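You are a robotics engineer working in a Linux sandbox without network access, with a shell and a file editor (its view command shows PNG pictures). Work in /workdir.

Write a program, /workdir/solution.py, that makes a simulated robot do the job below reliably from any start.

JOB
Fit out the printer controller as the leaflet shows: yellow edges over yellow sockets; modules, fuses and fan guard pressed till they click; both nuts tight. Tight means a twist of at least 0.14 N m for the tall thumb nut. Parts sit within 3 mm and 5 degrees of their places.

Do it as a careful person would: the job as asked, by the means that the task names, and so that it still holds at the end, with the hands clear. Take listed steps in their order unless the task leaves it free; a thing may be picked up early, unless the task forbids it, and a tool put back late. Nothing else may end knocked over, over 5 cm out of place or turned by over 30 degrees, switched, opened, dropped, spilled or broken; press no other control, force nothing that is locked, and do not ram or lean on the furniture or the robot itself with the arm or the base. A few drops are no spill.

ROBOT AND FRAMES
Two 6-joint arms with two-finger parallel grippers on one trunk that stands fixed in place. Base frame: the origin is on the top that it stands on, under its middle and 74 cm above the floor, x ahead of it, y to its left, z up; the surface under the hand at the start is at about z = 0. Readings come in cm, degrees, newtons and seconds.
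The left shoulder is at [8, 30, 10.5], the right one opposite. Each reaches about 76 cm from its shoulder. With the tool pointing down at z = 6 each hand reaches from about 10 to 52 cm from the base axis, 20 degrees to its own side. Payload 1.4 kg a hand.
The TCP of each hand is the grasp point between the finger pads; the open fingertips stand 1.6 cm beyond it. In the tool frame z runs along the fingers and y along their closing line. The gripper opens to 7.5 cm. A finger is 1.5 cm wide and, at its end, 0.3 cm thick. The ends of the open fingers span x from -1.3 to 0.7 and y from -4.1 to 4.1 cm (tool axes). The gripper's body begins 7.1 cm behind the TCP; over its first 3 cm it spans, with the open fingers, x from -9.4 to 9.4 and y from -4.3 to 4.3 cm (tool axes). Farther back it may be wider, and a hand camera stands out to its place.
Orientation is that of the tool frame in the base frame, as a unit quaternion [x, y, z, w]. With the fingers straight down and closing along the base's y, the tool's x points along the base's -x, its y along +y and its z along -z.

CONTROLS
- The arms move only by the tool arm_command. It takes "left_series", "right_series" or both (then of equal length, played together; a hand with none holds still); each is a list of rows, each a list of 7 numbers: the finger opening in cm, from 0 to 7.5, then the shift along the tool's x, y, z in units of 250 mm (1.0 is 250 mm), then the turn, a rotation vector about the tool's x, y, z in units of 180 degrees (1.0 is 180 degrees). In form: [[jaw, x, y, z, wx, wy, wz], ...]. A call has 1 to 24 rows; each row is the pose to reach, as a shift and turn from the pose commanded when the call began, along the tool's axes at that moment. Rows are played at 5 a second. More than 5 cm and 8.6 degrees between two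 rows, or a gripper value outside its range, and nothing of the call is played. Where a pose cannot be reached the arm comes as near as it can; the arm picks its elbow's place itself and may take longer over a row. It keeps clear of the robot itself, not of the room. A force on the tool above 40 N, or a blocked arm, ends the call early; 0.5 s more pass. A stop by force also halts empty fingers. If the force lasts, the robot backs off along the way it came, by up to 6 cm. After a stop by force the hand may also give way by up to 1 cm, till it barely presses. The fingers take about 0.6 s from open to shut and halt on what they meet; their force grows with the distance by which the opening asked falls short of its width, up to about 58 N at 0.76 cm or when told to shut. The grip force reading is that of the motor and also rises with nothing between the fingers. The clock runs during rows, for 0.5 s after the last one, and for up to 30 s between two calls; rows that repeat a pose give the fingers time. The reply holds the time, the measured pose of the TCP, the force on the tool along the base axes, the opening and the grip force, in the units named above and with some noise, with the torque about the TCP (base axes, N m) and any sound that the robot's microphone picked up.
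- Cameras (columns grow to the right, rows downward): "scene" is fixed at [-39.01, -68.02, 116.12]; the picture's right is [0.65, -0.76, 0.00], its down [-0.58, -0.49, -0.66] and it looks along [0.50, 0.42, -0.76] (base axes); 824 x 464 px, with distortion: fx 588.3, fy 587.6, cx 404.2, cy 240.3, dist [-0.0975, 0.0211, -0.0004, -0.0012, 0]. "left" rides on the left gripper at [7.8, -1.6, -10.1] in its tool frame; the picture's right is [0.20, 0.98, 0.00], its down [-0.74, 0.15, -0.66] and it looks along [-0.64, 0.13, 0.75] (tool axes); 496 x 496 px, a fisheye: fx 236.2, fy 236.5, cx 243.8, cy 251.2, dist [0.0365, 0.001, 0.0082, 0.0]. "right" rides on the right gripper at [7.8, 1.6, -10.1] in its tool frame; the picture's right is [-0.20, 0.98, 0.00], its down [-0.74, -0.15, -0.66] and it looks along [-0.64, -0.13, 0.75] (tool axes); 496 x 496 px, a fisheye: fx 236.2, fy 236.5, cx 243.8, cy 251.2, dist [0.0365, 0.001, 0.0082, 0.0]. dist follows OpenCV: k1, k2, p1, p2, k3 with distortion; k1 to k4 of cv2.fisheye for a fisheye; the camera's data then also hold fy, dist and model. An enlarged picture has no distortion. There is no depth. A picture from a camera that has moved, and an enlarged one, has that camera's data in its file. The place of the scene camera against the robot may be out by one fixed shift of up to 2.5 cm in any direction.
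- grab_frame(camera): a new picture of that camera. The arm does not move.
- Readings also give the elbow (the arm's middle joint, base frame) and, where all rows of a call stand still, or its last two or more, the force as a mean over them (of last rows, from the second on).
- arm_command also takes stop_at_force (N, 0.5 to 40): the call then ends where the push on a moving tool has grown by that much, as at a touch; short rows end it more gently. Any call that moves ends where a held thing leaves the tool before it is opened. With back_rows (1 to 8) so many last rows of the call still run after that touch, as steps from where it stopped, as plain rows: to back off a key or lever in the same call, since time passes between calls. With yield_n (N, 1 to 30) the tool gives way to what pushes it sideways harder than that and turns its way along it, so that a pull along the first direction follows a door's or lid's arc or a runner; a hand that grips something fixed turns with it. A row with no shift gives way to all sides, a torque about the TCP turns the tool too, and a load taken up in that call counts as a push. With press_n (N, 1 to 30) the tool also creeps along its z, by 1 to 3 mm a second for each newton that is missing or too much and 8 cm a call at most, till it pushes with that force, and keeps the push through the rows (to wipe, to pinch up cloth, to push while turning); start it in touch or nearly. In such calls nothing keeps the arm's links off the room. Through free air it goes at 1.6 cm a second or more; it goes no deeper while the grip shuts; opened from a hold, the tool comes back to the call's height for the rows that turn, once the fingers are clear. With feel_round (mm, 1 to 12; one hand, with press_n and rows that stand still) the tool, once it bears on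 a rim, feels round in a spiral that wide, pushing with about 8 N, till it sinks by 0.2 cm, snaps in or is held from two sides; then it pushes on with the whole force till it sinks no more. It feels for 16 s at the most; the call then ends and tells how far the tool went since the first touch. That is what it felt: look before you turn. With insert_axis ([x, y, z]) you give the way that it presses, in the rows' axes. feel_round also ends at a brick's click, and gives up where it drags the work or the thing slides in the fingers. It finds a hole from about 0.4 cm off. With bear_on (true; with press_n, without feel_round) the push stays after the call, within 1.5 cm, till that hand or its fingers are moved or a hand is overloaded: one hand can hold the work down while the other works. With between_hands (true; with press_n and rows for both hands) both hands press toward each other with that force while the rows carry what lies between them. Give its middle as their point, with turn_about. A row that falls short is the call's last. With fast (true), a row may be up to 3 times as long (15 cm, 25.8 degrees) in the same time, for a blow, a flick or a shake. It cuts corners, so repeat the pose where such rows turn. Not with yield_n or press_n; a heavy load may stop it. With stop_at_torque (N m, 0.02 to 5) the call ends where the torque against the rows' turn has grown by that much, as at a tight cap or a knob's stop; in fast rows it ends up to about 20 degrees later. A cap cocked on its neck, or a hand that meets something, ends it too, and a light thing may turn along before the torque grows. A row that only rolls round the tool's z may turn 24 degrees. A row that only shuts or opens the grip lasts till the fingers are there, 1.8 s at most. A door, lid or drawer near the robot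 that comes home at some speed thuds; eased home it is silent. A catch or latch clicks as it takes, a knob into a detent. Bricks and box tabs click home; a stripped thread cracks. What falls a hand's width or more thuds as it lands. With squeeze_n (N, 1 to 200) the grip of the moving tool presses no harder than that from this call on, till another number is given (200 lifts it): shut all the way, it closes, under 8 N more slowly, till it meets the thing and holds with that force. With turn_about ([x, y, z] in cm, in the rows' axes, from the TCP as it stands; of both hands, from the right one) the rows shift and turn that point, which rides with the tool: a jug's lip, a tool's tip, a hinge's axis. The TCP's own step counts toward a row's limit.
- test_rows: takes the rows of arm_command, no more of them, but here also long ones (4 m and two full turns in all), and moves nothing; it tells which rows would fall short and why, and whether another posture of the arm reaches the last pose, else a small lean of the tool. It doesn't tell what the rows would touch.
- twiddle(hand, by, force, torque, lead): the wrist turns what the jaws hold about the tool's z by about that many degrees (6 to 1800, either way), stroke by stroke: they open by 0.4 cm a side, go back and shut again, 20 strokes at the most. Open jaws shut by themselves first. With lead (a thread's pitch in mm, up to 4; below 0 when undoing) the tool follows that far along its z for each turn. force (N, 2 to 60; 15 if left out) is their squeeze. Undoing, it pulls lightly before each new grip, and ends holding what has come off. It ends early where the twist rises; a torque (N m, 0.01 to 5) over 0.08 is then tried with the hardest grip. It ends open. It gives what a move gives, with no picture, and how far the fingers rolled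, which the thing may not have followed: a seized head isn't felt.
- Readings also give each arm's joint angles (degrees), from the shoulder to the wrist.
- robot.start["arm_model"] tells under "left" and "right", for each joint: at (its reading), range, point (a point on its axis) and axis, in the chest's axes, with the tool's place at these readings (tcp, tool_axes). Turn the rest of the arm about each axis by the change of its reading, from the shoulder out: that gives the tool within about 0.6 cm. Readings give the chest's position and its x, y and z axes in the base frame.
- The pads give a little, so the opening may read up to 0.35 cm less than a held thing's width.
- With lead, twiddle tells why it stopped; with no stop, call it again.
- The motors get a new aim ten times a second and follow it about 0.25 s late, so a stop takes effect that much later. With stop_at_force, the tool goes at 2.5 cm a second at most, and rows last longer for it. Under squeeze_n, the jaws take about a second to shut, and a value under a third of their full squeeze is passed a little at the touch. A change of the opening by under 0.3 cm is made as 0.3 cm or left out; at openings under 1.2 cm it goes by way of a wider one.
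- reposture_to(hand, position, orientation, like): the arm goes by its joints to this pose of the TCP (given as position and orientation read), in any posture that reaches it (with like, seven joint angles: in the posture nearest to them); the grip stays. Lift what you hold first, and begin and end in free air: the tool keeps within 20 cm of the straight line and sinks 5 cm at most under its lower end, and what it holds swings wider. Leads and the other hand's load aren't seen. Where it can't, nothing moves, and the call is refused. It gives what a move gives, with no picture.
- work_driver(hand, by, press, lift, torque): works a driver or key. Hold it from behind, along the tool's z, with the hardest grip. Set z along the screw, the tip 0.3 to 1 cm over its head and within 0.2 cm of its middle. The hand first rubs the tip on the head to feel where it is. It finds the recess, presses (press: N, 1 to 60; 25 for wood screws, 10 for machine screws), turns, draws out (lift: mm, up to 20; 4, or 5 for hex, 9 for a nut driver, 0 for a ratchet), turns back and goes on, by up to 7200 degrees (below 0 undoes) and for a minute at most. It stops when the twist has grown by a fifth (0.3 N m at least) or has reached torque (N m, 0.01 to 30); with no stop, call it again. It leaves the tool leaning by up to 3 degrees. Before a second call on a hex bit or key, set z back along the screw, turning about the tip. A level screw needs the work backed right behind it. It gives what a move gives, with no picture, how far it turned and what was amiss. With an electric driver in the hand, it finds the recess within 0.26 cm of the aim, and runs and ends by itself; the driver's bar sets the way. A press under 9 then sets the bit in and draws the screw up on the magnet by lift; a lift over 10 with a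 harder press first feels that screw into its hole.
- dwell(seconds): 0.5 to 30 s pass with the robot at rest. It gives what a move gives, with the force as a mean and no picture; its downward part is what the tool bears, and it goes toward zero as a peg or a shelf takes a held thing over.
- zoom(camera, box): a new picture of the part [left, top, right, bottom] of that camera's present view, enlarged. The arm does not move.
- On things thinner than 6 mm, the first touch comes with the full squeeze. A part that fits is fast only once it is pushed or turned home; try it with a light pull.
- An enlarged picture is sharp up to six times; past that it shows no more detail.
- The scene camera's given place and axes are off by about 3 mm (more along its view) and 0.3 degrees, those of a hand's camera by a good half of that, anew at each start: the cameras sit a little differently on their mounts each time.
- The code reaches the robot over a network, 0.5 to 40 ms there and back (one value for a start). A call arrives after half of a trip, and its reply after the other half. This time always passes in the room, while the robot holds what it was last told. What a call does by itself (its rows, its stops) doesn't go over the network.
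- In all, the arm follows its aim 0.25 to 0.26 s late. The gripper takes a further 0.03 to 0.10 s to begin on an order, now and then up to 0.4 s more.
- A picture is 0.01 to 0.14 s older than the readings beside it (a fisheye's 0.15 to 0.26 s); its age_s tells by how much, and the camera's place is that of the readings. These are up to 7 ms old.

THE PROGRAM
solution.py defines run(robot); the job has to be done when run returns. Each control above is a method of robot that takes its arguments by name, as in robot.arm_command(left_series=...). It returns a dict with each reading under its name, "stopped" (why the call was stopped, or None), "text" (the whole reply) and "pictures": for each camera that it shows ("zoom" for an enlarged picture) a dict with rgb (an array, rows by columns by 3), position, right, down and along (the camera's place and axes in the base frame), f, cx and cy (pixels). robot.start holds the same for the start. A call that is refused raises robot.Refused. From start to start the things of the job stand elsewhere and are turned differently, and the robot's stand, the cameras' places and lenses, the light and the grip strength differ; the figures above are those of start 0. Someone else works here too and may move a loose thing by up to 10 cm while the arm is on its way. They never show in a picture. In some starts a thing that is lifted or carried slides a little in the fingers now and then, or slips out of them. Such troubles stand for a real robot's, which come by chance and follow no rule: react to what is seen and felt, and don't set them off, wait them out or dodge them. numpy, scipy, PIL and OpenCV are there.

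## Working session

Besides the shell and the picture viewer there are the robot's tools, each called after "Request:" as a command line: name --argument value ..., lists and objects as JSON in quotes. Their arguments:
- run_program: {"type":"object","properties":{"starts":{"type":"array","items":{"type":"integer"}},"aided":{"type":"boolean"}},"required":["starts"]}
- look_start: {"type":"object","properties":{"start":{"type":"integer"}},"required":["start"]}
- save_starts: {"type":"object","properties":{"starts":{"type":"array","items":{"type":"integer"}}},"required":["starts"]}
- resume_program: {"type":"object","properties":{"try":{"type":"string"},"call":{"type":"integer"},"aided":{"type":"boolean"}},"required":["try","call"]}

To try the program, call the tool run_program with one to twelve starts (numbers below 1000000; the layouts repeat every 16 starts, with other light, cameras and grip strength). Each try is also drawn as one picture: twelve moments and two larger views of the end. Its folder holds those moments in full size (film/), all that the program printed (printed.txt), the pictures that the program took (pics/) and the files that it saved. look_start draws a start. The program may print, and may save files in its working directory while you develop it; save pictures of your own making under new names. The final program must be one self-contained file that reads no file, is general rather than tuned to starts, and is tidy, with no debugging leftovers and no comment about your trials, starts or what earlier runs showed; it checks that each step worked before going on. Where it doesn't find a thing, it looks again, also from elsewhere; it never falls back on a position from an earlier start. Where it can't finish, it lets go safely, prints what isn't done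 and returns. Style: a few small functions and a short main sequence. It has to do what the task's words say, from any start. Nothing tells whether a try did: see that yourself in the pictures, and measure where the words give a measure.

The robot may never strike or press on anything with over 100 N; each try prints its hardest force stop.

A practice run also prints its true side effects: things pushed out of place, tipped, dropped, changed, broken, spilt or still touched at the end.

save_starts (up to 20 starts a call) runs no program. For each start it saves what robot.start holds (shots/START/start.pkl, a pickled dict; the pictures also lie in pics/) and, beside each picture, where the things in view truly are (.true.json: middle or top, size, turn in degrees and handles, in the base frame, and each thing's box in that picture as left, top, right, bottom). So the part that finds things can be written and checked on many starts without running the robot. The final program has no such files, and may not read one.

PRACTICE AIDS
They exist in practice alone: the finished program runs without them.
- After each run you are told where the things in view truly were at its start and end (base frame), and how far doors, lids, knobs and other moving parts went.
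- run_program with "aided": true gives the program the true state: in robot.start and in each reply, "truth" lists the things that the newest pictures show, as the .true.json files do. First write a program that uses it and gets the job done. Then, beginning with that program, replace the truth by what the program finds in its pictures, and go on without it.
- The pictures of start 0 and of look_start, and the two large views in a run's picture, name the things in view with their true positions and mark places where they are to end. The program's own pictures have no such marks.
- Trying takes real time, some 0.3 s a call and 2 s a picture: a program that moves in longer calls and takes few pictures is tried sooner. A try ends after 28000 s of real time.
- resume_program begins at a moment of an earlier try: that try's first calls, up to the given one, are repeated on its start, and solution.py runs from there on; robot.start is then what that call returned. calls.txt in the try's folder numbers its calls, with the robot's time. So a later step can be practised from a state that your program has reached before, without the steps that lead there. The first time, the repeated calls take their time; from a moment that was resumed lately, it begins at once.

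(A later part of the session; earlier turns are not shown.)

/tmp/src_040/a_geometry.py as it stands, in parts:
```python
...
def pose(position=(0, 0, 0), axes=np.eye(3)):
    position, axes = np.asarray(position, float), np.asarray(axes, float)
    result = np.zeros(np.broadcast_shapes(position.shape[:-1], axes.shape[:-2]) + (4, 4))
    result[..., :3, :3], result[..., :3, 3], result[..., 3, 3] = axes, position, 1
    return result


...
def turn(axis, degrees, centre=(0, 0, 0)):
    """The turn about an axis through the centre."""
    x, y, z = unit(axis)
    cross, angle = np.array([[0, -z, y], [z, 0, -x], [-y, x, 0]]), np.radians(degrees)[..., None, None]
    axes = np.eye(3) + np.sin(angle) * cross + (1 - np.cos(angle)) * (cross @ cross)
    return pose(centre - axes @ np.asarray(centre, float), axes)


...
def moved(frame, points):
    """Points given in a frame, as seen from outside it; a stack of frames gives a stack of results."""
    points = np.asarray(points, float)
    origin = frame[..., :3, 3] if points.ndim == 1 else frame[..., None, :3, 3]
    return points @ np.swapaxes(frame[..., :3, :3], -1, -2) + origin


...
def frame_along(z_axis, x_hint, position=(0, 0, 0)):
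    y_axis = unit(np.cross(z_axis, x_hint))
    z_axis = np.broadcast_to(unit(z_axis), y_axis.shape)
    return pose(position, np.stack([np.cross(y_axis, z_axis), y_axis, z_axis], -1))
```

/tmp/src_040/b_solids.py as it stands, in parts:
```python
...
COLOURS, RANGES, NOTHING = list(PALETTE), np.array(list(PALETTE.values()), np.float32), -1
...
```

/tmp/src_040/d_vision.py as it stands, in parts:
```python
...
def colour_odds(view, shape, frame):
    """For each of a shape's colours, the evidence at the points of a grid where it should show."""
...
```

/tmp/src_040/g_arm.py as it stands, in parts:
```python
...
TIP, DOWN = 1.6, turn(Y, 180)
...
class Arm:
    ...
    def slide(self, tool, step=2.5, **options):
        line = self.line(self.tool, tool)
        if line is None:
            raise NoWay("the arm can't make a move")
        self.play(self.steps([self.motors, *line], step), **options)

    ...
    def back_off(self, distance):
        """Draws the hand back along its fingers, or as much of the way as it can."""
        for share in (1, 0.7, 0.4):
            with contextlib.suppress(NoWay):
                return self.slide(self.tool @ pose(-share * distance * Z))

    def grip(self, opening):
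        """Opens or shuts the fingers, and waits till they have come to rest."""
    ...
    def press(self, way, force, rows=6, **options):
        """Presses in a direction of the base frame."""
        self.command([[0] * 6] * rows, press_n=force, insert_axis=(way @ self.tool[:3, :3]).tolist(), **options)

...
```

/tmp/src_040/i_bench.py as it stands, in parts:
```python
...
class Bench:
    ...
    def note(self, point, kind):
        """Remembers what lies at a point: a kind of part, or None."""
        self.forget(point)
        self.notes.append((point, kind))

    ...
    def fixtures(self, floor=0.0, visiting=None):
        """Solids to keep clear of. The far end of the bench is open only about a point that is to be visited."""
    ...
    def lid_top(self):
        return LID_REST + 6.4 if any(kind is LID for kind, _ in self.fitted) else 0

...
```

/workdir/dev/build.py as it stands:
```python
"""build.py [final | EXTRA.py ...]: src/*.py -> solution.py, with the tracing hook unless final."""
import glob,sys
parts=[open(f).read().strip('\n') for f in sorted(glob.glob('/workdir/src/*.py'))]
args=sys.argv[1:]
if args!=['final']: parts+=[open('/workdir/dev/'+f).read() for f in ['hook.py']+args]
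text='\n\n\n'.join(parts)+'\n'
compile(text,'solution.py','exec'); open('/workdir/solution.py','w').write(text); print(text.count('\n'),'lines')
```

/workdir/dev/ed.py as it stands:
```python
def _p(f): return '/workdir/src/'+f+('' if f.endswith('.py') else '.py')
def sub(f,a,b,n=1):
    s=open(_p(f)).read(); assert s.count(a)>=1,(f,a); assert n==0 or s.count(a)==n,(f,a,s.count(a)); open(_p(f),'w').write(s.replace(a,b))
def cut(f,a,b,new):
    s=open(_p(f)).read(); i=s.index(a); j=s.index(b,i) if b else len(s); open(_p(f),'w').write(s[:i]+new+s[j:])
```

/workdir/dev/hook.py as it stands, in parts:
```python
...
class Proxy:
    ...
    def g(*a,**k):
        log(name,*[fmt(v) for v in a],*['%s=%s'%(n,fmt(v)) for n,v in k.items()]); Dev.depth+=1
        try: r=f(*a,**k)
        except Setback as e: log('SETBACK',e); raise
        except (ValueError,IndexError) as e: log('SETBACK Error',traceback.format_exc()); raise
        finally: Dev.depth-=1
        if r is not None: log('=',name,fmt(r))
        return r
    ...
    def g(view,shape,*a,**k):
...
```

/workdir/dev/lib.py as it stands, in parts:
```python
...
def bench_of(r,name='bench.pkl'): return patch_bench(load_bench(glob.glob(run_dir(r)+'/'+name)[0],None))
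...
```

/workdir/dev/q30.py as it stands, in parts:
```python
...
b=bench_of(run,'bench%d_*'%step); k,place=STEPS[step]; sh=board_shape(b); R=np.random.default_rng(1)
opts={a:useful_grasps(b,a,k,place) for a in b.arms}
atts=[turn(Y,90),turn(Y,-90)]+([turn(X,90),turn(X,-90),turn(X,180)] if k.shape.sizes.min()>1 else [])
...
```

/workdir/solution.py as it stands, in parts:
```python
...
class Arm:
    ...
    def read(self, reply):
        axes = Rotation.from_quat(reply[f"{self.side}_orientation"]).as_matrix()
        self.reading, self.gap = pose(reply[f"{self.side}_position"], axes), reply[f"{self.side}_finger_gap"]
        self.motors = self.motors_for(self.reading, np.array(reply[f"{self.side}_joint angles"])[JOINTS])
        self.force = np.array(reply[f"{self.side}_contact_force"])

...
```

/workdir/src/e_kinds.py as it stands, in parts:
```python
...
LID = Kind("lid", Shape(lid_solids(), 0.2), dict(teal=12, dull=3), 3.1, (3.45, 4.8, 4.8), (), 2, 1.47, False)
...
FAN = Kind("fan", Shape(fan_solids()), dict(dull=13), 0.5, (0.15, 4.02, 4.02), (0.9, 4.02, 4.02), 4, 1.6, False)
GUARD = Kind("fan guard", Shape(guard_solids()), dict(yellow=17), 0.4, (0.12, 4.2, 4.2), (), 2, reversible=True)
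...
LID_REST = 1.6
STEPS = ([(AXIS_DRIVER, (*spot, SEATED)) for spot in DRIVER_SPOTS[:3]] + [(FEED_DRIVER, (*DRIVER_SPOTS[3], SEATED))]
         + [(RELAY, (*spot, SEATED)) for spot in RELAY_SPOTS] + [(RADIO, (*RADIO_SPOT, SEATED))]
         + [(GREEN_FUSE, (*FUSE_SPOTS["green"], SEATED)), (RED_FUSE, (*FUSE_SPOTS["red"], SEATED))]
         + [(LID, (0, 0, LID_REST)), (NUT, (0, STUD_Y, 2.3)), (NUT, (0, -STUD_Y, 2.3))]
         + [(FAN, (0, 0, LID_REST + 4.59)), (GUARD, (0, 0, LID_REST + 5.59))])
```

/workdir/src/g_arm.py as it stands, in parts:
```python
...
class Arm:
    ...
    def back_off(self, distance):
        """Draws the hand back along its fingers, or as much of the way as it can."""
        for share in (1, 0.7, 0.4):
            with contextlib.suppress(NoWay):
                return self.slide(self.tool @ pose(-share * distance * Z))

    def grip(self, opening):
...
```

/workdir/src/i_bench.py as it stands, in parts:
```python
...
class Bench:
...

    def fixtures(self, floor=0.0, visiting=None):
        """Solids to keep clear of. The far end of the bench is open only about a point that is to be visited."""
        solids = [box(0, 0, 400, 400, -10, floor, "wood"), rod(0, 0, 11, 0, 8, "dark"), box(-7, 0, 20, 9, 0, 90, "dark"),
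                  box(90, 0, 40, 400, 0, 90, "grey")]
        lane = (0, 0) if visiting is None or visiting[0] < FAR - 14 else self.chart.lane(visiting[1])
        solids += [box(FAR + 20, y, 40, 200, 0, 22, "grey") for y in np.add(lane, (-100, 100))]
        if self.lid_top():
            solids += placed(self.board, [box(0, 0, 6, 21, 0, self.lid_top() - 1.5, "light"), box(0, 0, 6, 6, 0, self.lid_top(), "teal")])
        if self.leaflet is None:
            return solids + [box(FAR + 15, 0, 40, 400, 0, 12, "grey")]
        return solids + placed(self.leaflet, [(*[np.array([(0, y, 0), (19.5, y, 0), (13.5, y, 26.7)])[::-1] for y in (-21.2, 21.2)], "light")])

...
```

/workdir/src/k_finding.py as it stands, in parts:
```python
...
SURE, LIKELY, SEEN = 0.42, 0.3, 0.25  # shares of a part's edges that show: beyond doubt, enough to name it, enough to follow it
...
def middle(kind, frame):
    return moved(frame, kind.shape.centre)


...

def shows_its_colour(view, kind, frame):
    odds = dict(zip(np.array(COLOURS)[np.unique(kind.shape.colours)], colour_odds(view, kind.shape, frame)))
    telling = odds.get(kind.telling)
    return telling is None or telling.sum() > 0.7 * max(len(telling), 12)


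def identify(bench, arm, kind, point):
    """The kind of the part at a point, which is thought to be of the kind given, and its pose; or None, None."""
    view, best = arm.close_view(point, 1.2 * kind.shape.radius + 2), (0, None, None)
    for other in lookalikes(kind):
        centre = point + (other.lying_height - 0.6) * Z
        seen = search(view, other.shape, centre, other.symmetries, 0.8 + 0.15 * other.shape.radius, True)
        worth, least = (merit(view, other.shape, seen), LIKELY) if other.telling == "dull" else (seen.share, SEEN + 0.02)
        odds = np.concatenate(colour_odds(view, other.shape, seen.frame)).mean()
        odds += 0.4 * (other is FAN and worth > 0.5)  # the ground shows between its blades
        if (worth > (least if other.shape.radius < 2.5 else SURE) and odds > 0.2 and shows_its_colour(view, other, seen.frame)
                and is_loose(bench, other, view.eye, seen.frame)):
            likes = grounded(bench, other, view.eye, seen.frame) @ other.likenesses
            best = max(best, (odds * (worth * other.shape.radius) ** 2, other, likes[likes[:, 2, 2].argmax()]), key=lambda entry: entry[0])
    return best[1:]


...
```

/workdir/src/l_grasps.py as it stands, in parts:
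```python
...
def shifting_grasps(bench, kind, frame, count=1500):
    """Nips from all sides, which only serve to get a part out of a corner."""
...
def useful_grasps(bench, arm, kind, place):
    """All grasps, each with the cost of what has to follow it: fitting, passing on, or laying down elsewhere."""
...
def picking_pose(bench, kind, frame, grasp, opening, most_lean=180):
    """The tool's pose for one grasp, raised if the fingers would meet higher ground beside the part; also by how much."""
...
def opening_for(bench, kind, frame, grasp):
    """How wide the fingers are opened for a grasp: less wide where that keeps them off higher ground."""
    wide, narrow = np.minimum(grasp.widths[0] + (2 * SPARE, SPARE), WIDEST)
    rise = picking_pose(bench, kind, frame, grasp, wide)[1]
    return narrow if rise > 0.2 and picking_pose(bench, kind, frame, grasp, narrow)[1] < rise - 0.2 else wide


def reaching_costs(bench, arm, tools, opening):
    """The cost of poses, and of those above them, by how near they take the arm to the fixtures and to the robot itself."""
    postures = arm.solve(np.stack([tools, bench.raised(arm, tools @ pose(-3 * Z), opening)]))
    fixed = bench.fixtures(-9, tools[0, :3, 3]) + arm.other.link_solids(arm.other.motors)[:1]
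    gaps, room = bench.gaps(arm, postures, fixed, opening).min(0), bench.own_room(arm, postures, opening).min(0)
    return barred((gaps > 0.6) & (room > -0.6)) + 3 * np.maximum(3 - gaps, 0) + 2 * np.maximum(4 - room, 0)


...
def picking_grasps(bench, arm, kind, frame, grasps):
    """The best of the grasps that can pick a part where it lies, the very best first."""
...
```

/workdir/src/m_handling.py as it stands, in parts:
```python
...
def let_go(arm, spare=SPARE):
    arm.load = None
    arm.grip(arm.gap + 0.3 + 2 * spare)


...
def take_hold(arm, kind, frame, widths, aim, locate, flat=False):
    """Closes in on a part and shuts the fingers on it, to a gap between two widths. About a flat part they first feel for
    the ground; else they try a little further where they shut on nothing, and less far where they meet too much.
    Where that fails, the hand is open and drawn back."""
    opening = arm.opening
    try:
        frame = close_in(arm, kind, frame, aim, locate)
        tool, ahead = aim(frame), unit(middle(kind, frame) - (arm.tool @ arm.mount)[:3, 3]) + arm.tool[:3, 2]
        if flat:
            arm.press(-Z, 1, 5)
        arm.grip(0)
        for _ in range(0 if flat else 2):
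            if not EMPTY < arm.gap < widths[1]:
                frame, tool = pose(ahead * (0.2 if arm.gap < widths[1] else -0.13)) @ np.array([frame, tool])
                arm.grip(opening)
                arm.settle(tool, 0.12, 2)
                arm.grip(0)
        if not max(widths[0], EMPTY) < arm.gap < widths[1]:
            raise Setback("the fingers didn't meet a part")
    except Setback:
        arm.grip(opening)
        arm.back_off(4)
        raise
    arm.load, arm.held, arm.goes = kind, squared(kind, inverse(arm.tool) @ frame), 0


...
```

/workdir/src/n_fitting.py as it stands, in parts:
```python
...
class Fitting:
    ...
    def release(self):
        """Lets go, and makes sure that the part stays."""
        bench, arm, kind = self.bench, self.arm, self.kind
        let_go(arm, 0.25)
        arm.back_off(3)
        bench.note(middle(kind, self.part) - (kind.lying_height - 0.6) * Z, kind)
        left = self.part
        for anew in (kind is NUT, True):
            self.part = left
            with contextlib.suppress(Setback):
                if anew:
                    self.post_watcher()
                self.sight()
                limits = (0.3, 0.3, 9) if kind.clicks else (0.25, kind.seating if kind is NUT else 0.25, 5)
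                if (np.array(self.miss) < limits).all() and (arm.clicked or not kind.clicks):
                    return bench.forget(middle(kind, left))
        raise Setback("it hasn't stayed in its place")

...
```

```bash
cd /workdir/dev; export OMP_NUM_THREADS=1 OPENBLAS_NUM_THREADS=1; python - <<'EOF'
from ed import *
# a part on its head
sub('k_finding','''def shows_its_colour(view, kind, frame):
    odds = dict(zip(np.array(COLOURS)[np.unique(kind.shape.colours)], colour_odds(view, kind.shape, frame)))
    telling = odds.get(kind.telling)
    return telling is None or telling.sum() > 0.7 * max(len(telling), 12)
''','''def shows_its_colour(view, kind, seen):
    """A part that plainly stands on its head needn't, as it shades its own top."""
    odds = dict(zip(np.array(COLOURS)[np.unique(kind.shape.colours)], colour_odds(view, kind.shape, seen.frame)))
    telling, on_its_head = odds.get(kind.telling), seen.frame[2, 2] < -0.9 and seen.share > LIKELY + 0.03 and not kind.reversible
    return telling is None or on_its_head or telling.sum() > 0.7 * max(len(telling), 12)
''')
sub('k_finding','shows_its_colour(view, other, seen.frame)','shows_its_colour(view, other, seen)')
# backing off, letting go
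sub('g_arm','''        for share in (1, 0.7, 0.4):
            with contextlib.suppress(NoWay):
                return self.slide(self.tool @ pose(-share * distance * Z))
''','''        start = self.tool
        for share in (1, 0.7, 0.4):
            try:
                return self.slide(start @ pose(-share * distance * Z))
            except (NoWay, Stopped) as trouble:
                if isinstance(trouble, Stopped) and "left the tool" not in str(trouble):
                    raise
''')
sub('n_fitting','''        let_go(arm, 0.25)
        arm.back_off(3)
        bench.note(middle(kind, self.part) - (kind.lying_height - 0.6) * Z, kind)
''','''        bench.note(middle(kind, self.part) - (kind.lying_height - 0.6) * Z, kind)
        let_go(arm, 1.0 if kind in (LID, FAN, GUARD) else 0.25)
        arm.back_off(3)
''')
# picking from the lid
sub('i_bench','''    def fixtures(self, floor=0.0, visiting=None):''','''    def fixtures(self, floor=0.0, visiting=None, with_lid=True):''')
sub('i_bench','''        if self.lid_top():
            solids +=''','''        if self.lid_top() and with_lid:
            solids +=''')
sub('l_grasps','''    fixed = bench.fixtures(-9, tools[0, :3, 3]) + arm.other''','''    on_lid = moved(tools, TIP * Z)[:, 2].min() > LID_REST + 2.5
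    fixed = bench.fixtures(-9, tools[0, :3, 3], not on_lid) + arm.other''')
# gentle first touch on flat parts
sub('m_handling','''            arm.press(-Z, 1, 5)
''','''            arm.press(-Z, 1, 5)
            arm.grip(np.mean(widths) - 0.25)
''')
sub('m_handling','''About a flat part they first feel for
    the ground; else they''','''About a flat part they first feel for
    the ground and take it gently; else they''')
EOF
cat > q31.py <<'E'
from lib import *
def show_pick(b,k,place,fr,opts):
    out=[]
    for a in b.arms:
        t=time.time(); g=picking_grasps(b,a,k,fr,opts[a]+shifting_grasps(b,k,fr))
        if len(g.costs):
            o=opening_for(b,k,fr,g[:1]); T,r=picking_pose(b,k,fr,g[:1],o); out.append('%s c%.1f w%.2f o%.2f rise %.2f z%s y%s tip%s'%(a.side[0],g.costs[0],g.widths[0],o,r,T[:3,2].round(1),T[:3,1].round(1),moved(T,TIP*Z).round(1)))
    print(k.name,middle(k,fr).round(1),out)
b=bench_of('042_start327','bench2_*'); k,place=STEPS[2]; opts={a:useful_grasps(b,a,k,place) for a in b.arms}
for yaw in (154,60): show_pick(b,k,place,pose((15.5,1,2.33))@turn(Z,yaw)@turn(X,180),opts)
b=bench_of('042_start318','bench12_*'); k,place=STEPS[12]; opts={a:useful_grasps(b,a,k,place) for a in b.arms}
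show_pick(b,k,place,frame_along(np.array((.1,.07,.99)),X,np.array((34.05,-20.1,6.6))),opts)
show_pick(b,k,place,frame_along(np.array((0,0,1.)),X,np.array((34.05,-20.1,6.19))),opts)
show_pick(b,k,place,frame_along(np.array((0,0,1.)),X,np.array((35,-14.5,4.8))),opts)
b=bench_of('042_start317','bench13_*'); k,place=STEPS[13]; opts={a:useful_grasps(b,a,k,place) for a in b.arms}
show_pick(b,k,place,frame_along(np.array((.1,.07,.99)),X,np.array((34.05,-10.1,7.6))),opts)
show_pick(b,k,place,frame_along(np.array((0,0,1.)),X,np.array((35,-4.5,4.8))),opts)
b=bench_of('042_start317','bench11_*'); k,place=STEPS[11]; opts={a:useful_grasps(b,a,k,place) for a in b.arms}
show_pick(b,k,place,frame_along(np.array((1,0,0.)),Z,np.array((32,-15.5,5.8))),opts)
E
python q31.py; ./lg 042_start338 672 698 3 150 2>/dev/null | grep -v "track shape\|fit shape" | cut -c1-120 | head -32
```

```text
axis driver [15.5  1.   1.2] ['l c11.3 w2.03 o3.43 rise 0.00 z[-0.1 -0.2 -1. ] y[ 0.9 -0.4  0. ] tip[15.5  1.   1.1]', 'r c8.3 w2.03 o3.43 rise 0.00 z[ 0.  0. -1.] y[-0.9  0.4  0. ] tip[15.5  1.   1.1]']
axis driver [15.5  1.   1.2] ['l c10.8 w1.51 o2.91 rise 0.00 z[-0.1 -0.2 -1. ] y[-0.9  0.5  0. ] tip[15.5  1.   1.1]', 'r c8.2 w2.03 o3.43 rise 0.00 z[ 0. -0. -1.] y[0.5 0.9 0. ] tip[15.5  1.   1.1]']
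fan [ 34.1 -20.1   7.1] ['l c7.6 w4.02 o5.42 rise 0.00 z[-0.  -0.6 -0.8] y[ 1. -0.  0.] tip[ 34.1 -20.1   7.1]', 'r c1.2 w4.02 o5.42 rise 0.00 z[ 0.1 -0.  -1. ] y[0. 1. 0.] tip[ 34.1 -20.1   6.9]']
fan [ 34.  -20.1   6.7] ['l c8.3 w4.02 o5.42 rise 0.25 z[-0.  -0.6 -0.8] y[ 1. -0.  0.] tip[ 34.  -20.1   6.9]', 'r c0.9 w4.02 o5.42 rise 0.00 z[ 0. -0. -1.] y[0. 1. 0.] tip[ 34.  -20.1   6.3]']
fan [ 35.  -14.5   5.3] ['l c7.0 w4.02 o5.42 rise 0.00 z[-0.  -0.6 -0.8] y[ 1. -0.  0.] tip[ 35.  -14.5   5.3]', 'r c0.9 w4.02 o5.42 rise 0.00 z[ 0.  0. -1.] y[-1.  0.  0.] tip[ 35.  -14.5   4.9]']
fan guard [ 34.1 -10.1   8. ] ['l c4.0 w4.20 o5.60 rise 0.00 z[-0.  -0.5 -0.9] y[ 1. -0. -0.] tip[ 34.1 -10.1   8. ]', 'r c1.5 w4.20 o5.60 rise 0.00 z[ 0.1 -0.  -1. ] y[0. 1. 0.] tip[ 34.1 -10.1   7.8]']
fan guard [35.  -4.5  5.2] ['l c3.5 w4.20 o5.60 rise 0.00 z[-0.  -0.4 -0.9] y[ 1. -0.  0.] tip[35.  -4.5  5.2]', 'r c1.6 w4.20 o5.60 rise 0.00 z[ 0.   0.2 -1. ] y[-1.  0. -0.] tip[35.  -4.5  5. ]']
thumb nut [ 33.9 -15.5   5.8] ['l c8.6 w1.92 o3.32 rise 0.00 z[ 0.4  0.  -0.9] y[ 0. -1.  0.] tip[ 33.9 -15.5   5.4]', 'r c30.6 w1.92 o3.32 rise 0.00 z[ 0. -0. -1.] y[0. 1. 0.] tip[ 33.6 -15.5   5.2]']
672 l 2 j.00 g1.77 f53 p [56.52 35.99 2.13] F [4 0 8]
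673 l 2 j.00 g1.77 f53 p [56.52 35.99 2.13] F [3 1 7]
674 l 7 j.00 g1.77 f53 p [55.7 35.73 5.3] F [0 0 -1]
674 look_in_hand left
675 ~ track red fuse <[55.42 35.83 3.28 z(.97 .23 -.09)] .37>
675 ~ search red fuse <[57.09 36.30 1.16 z(.24 .02 .97)] .43>
676 r 19 j2.87 g2.87 f0 p [26.97 -40. 22.17] F [-1 1 0]
677 l 20 j.00 g1.77 f53 p [30.49 -7. 7.9] F [-2 3 -1]
677 post_watcher
678 r 13 j2.87 g2.87 f0 p [29.87 -24.36 15.41] F [0 -1 1]
679 r 12 j2.87 g2.87 f0 p [30.24 -20.18 14.34] F [0 -1 0]
681 ~ fit2 red fuse <[33.33 -5.58 4.15 z(.01 -.02 1.00)] .27>
681 ~ track red fuse <[33.61 -5.64 3.96 z(.10 .01 1.00)] .37>
681 ~ track red fuse <[33.34 -6.46 3.33 z(.01 -.00 1.00)] .26>
681 ~ fit2 red fuse <[33.56 -5.62 3.99 z(.10 .00 1.00)] .24>
681 ~ fit2 red fuse <[33.26 -6.41 3.30 z(.06 .05 1.00)] .18>
681 SETBACK a part is out of sight
681 take_stock
682 l 2 j.00 g1.77 f53 p [30.54 -7.04 7.92] F [-1 1 0]
682 look_in_hand left
683 ~ track red fuse <[33.25 -5.59 4.20 z(.01 -.02 1.00)] .41>
683 ~ search red fuse <[32.40 -5.65 4.83 z(.91 .01 .42)] .45>
684 r 13 j2.87 g2.87 f0 p [28.97 -29.62 16.91] F [0 1 -1]
685 r 12 j2.87 g2.87 f0 p [26.81 -39.75 22.17] F [-1 1 -1]
686 l 8 j.00 g1.77 f53 p [30.55 -6.46 7.87] F [-2 3 0]
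686 post_watcher
687 r 24 j2.87 g2.87 f0 p [34.48 -19.5 13.37] F [1 0 0]
689 ~ fit2 red fuse <[33.40 -5.34 4.09 z(-.00 -.00 1.00)] .20>
689 ~ track red fuse <[33.43 -5.34 4.08 z(-.00 -.00 1.00)] .42>
689 ~ track red fuse <[32.54 -5.54 4.41 z(-.10 .04 .99)] .12>
689 ~ fit2 red fuse <[32.30 -5.34 4.59 z(.04 .01 1.00)] .20>
689 ~ fit2 red fuse <[32.37 -5.48 4.56 z(.04 .06 1.00)] .20>
```

```bash
cd /workdir; python dev/build.py final; python -m py_compile solution.py && wc solution.py; grep -n "print(" solution.py; grep -n "open(\|pickle\|log(" solution.py | head; python -m pyflakes solution.py 2>&1 | head
```

```text
2283 lines
  2283  14869 120183 solution.py
2282:        print(f"Stopped, as {trouble}. Not fitted:", ", ".join(kind.name for kind, _ in STEPS[len(bench.fitted):]))
389:    odds = np.log((alike + 0.03) / ((alike * BACKGROUND).max(-1, keepdims=True) + 0.03))
python3.13: No module named pyflakes
```

```bash
cd /workdir; python - <<'EOF'
import ast, re, builtins, symtable
src=open('solution.py').read()
t=ast.parse(src)
defs=[]
for n in ast.walk(t):
    if isinstance(n,(ast.FunctionDef,ast.ClassDef)): defs.append(n.name)
for n in t.body:
    if isinstance(n,ast.Assign):
        for tg in n.targets:
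            for x in ast.walk(tg):
                if isinstance(x,ast.Name): defs.append(x.id)
    if isinstance(n,(ast.Import,ast.ImportFrom)):
        for a in n.names: defs.append((a.asname or a.name).split('.')[0])
for d in defs:
    if len(re.findall(r'\b'+re.escape(d)+r'\b',src))<2 and not d.startswith('__') and d!='run': print('unused',d)
# undefined globals
top=symtable.symtable(src,'s','exec')
names={s.get_name() for s in top.get_symbols() if s.is_assigned() or s.is_imported() or s.is_namespace()}
def walk(tb):
    for s in tb.get_symbols():
        if s.is_global() and s.is_referenced() and s.get_name() not in names and not hasattr(builtins,s.get_name()): print('undefined',s.get_name(),tb.get_name())
    if tb.get_type()=='function':
        for s in tb.get_symbols():
            if s.is_local() and not s.is_referenced() and s.get_name()!='_' and not any(s.get_name() in [x.get_name() for x in c.get_symbols()] for c in tb.get_children()): print('unused local',s.get_name(),tb.get_name())
    for c in tb.get_children(): walk(c)
walk(top)
print(max(len(l) for l in src.splitlines()))
EOF
grep -n -i "trial\|start [0-9]\|earlier run\|debug\|TODO" solution.py | head; sed -n 2225,2283p solution.py
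```

```text
unused local .0 genexpr
unused local outline prism
unused local frame placed
unused local heights clearance
unused local sizes board_solids
unused local .0 genexpr
unused local .0 genexpr
unused local .0 genexpr
unused local .0 genexpr
unused local .0 genexpr
unused local .0 genexpr
unused local odds colour_odds
unused local .0 genexpr
unused local shifts track
unused local .0 genexpr
unused local .0 genexpr
unused local frame lambda
unused local gap fingers
unused local side fingers
unused local motions link_solids
unused local marks steps
unused local start line
unused local end line
unused local .0 genexpr
unused local self peaks
unused local robot __init__
unused local point forget
unused local self gaps
unused local self own_room
unused local .0 genexpr
unused local .0 genexpr
unused local self effort
unused local .0 genexpr
unused local .0 genexpr
unused local .0 genexpr
unused local .0 genexpr
unused local .0 genexpr
unused local .0 genexpr
unused local .0 genexpr
unused local .0 genexpr
unused local .0 genexpr
unused local .0 genexpr
unused local wide passing_costs
unused local .0 genexpr
unused local .0 genexpr
unused local .0 genexpr
unused local .0 genexpr
unused local .0 genexpr
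unused local obstacles post_watcher
unused local .0 genexpr
unused local .0 genexpr
unused local self likeliest
unused local .0 genexpr
unused local .0 genexpr
unused local tool midway
unused local leeway midway
unused local .0 genexpr
156
    free = fit(views[0], kind.shape, kept.frame, 0.05, (0.2, 3), views[1:])
    return weightiest([kept, free]) if apart(free.frame, kept.frame)[0] < 0.11 else kept


# ---------------------------------------------------------------- the job

SETBACKS = (Setback, ValueError, IndexError)  # the latter are reckonings that have nothing to go on


def take_stock(bench):
    """A part that has slipped out is to be looked for under the hand that had it, and no empty hand stays shut."""
    for arm in bench.arms:
        if arm.load:
            try:
                arm.grip(0)
            except Setback:
                bench.note(np.r_[middle(arm.load, arm.part)[:2], 0.6], arm.load)
                arm.load = None
        if not arm.load and not arm.opening:
            let_go(arm)


def persist(bench, action, tries):
    """Does something, and takes it up again after each setback."""
    for _ in range(tries - 1):
        try:
            return action()
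        except SETBACKS:
            take_stock(bench)
    return action()


def do_step(bench, kind, place):
    options = {arm: useful_grasps(bench, arm, kind, place) for arm in bench.arms}
    persist(bench, lambda: Fitting(bench, *fetch(bench, kind, place, options)).carry_out(), 20)
    bench.fitted.append((kind, place))
    bench.chart.mark(board_shape(bench), bench.board, bench.leaflet)


def clear_hands(bench):
    """Lays down what is still held, and takes both hands away from the work."""
    take_stock(bench)
    for arm in bench.arms:
        with contextlib.suppress(*SETBACKS):
            if arm.load:
                persist(bench, lambda: arm.load and lay_down(bench, arm, {each: top_grasps(arm.load) for each in bench.arms}), 3)
            persist(bench, lambda: bench.park(arm), 3)


def run(robot):
    bench = Bench(robot)
    try:
        first_look(bench, robot.start["pictures"])
        persist(bench, lambda: get_bearings(bench), 3)
        for kind, place in STEPS:
            do_step(bench, kind, place)
    except (*SETBACKS, DeadEnd) as trouble:
        print(f"Stopped, as {trouble}. Not fitted:", ", ".join(kind.name for kind, _ in STEPS[len(bench.fitted):]))
    clear_hands(bench)
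```

```bash
cd /workdir; cat dev/build.py; diff <(cat /tmp/src_040/m_handling.py) src/m_handling.py | head -150
```

```text
"""build.py [final | EXTRA.py ...]: src/*.py -> solution.py, with the tracing hook unless final."""
import glob,sys
parts=[open(f).read().strip('\n') for f in sorted(glob.glob('/workdir/src/*.py'))]
args=sys.argv[1:]
if args!=['final']: parts+=[open('/workdir/dev/'+f).read() for f in ['hook.py']+args]
text='\n\n\n'.join(parts)+'\n'
compile(text,'solution.py','exec'); open('/workdir/solution.py','w').write(text); print(text.count('\n'),'lines')
52c52
<     the ground; else they try a little further where they shut on nothing, and less far where they meet too much.
---
>     the ground and take it gently; else they try a little further where they shut on nothing, and less far where they meet too much.
59a60
>             arm.grip(np.mean(widths) - 0.25)
86c87
<     lean = angle_between(picking_poses(kind, frame, grasp)[0][0, :3, 2], -Z)
---
>     lean, opening = angle_between(picking_poses(kind, frame, grasp)[0][0, :3, 2], -Z), opening_for(bench, kind, frame, grasp)
89c90
<         return picking_pose(bench, kind, seen, grasp, max(lean, 30))[0]
---
>         return picking_pose(bench, kind, seen, grasp, opening, max(lean, 30))[0]
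96c97
<     arm.opening = min(grasp.widths[0] + 2 * SPARE, WIDEST)
---
>     arm.opening = opening
146c147
<     take_hold(taker, kind, giver.part, takes.widths[k] + (-0.7, 0.15), lambda seen: seen @ takes.frames[k], locate)
---
>     take_hold(taker, kind, giver.part, takes.widths[k] + (-0.7, 0.03), lambda seen: seen @ takes.frames[k], locate)
```

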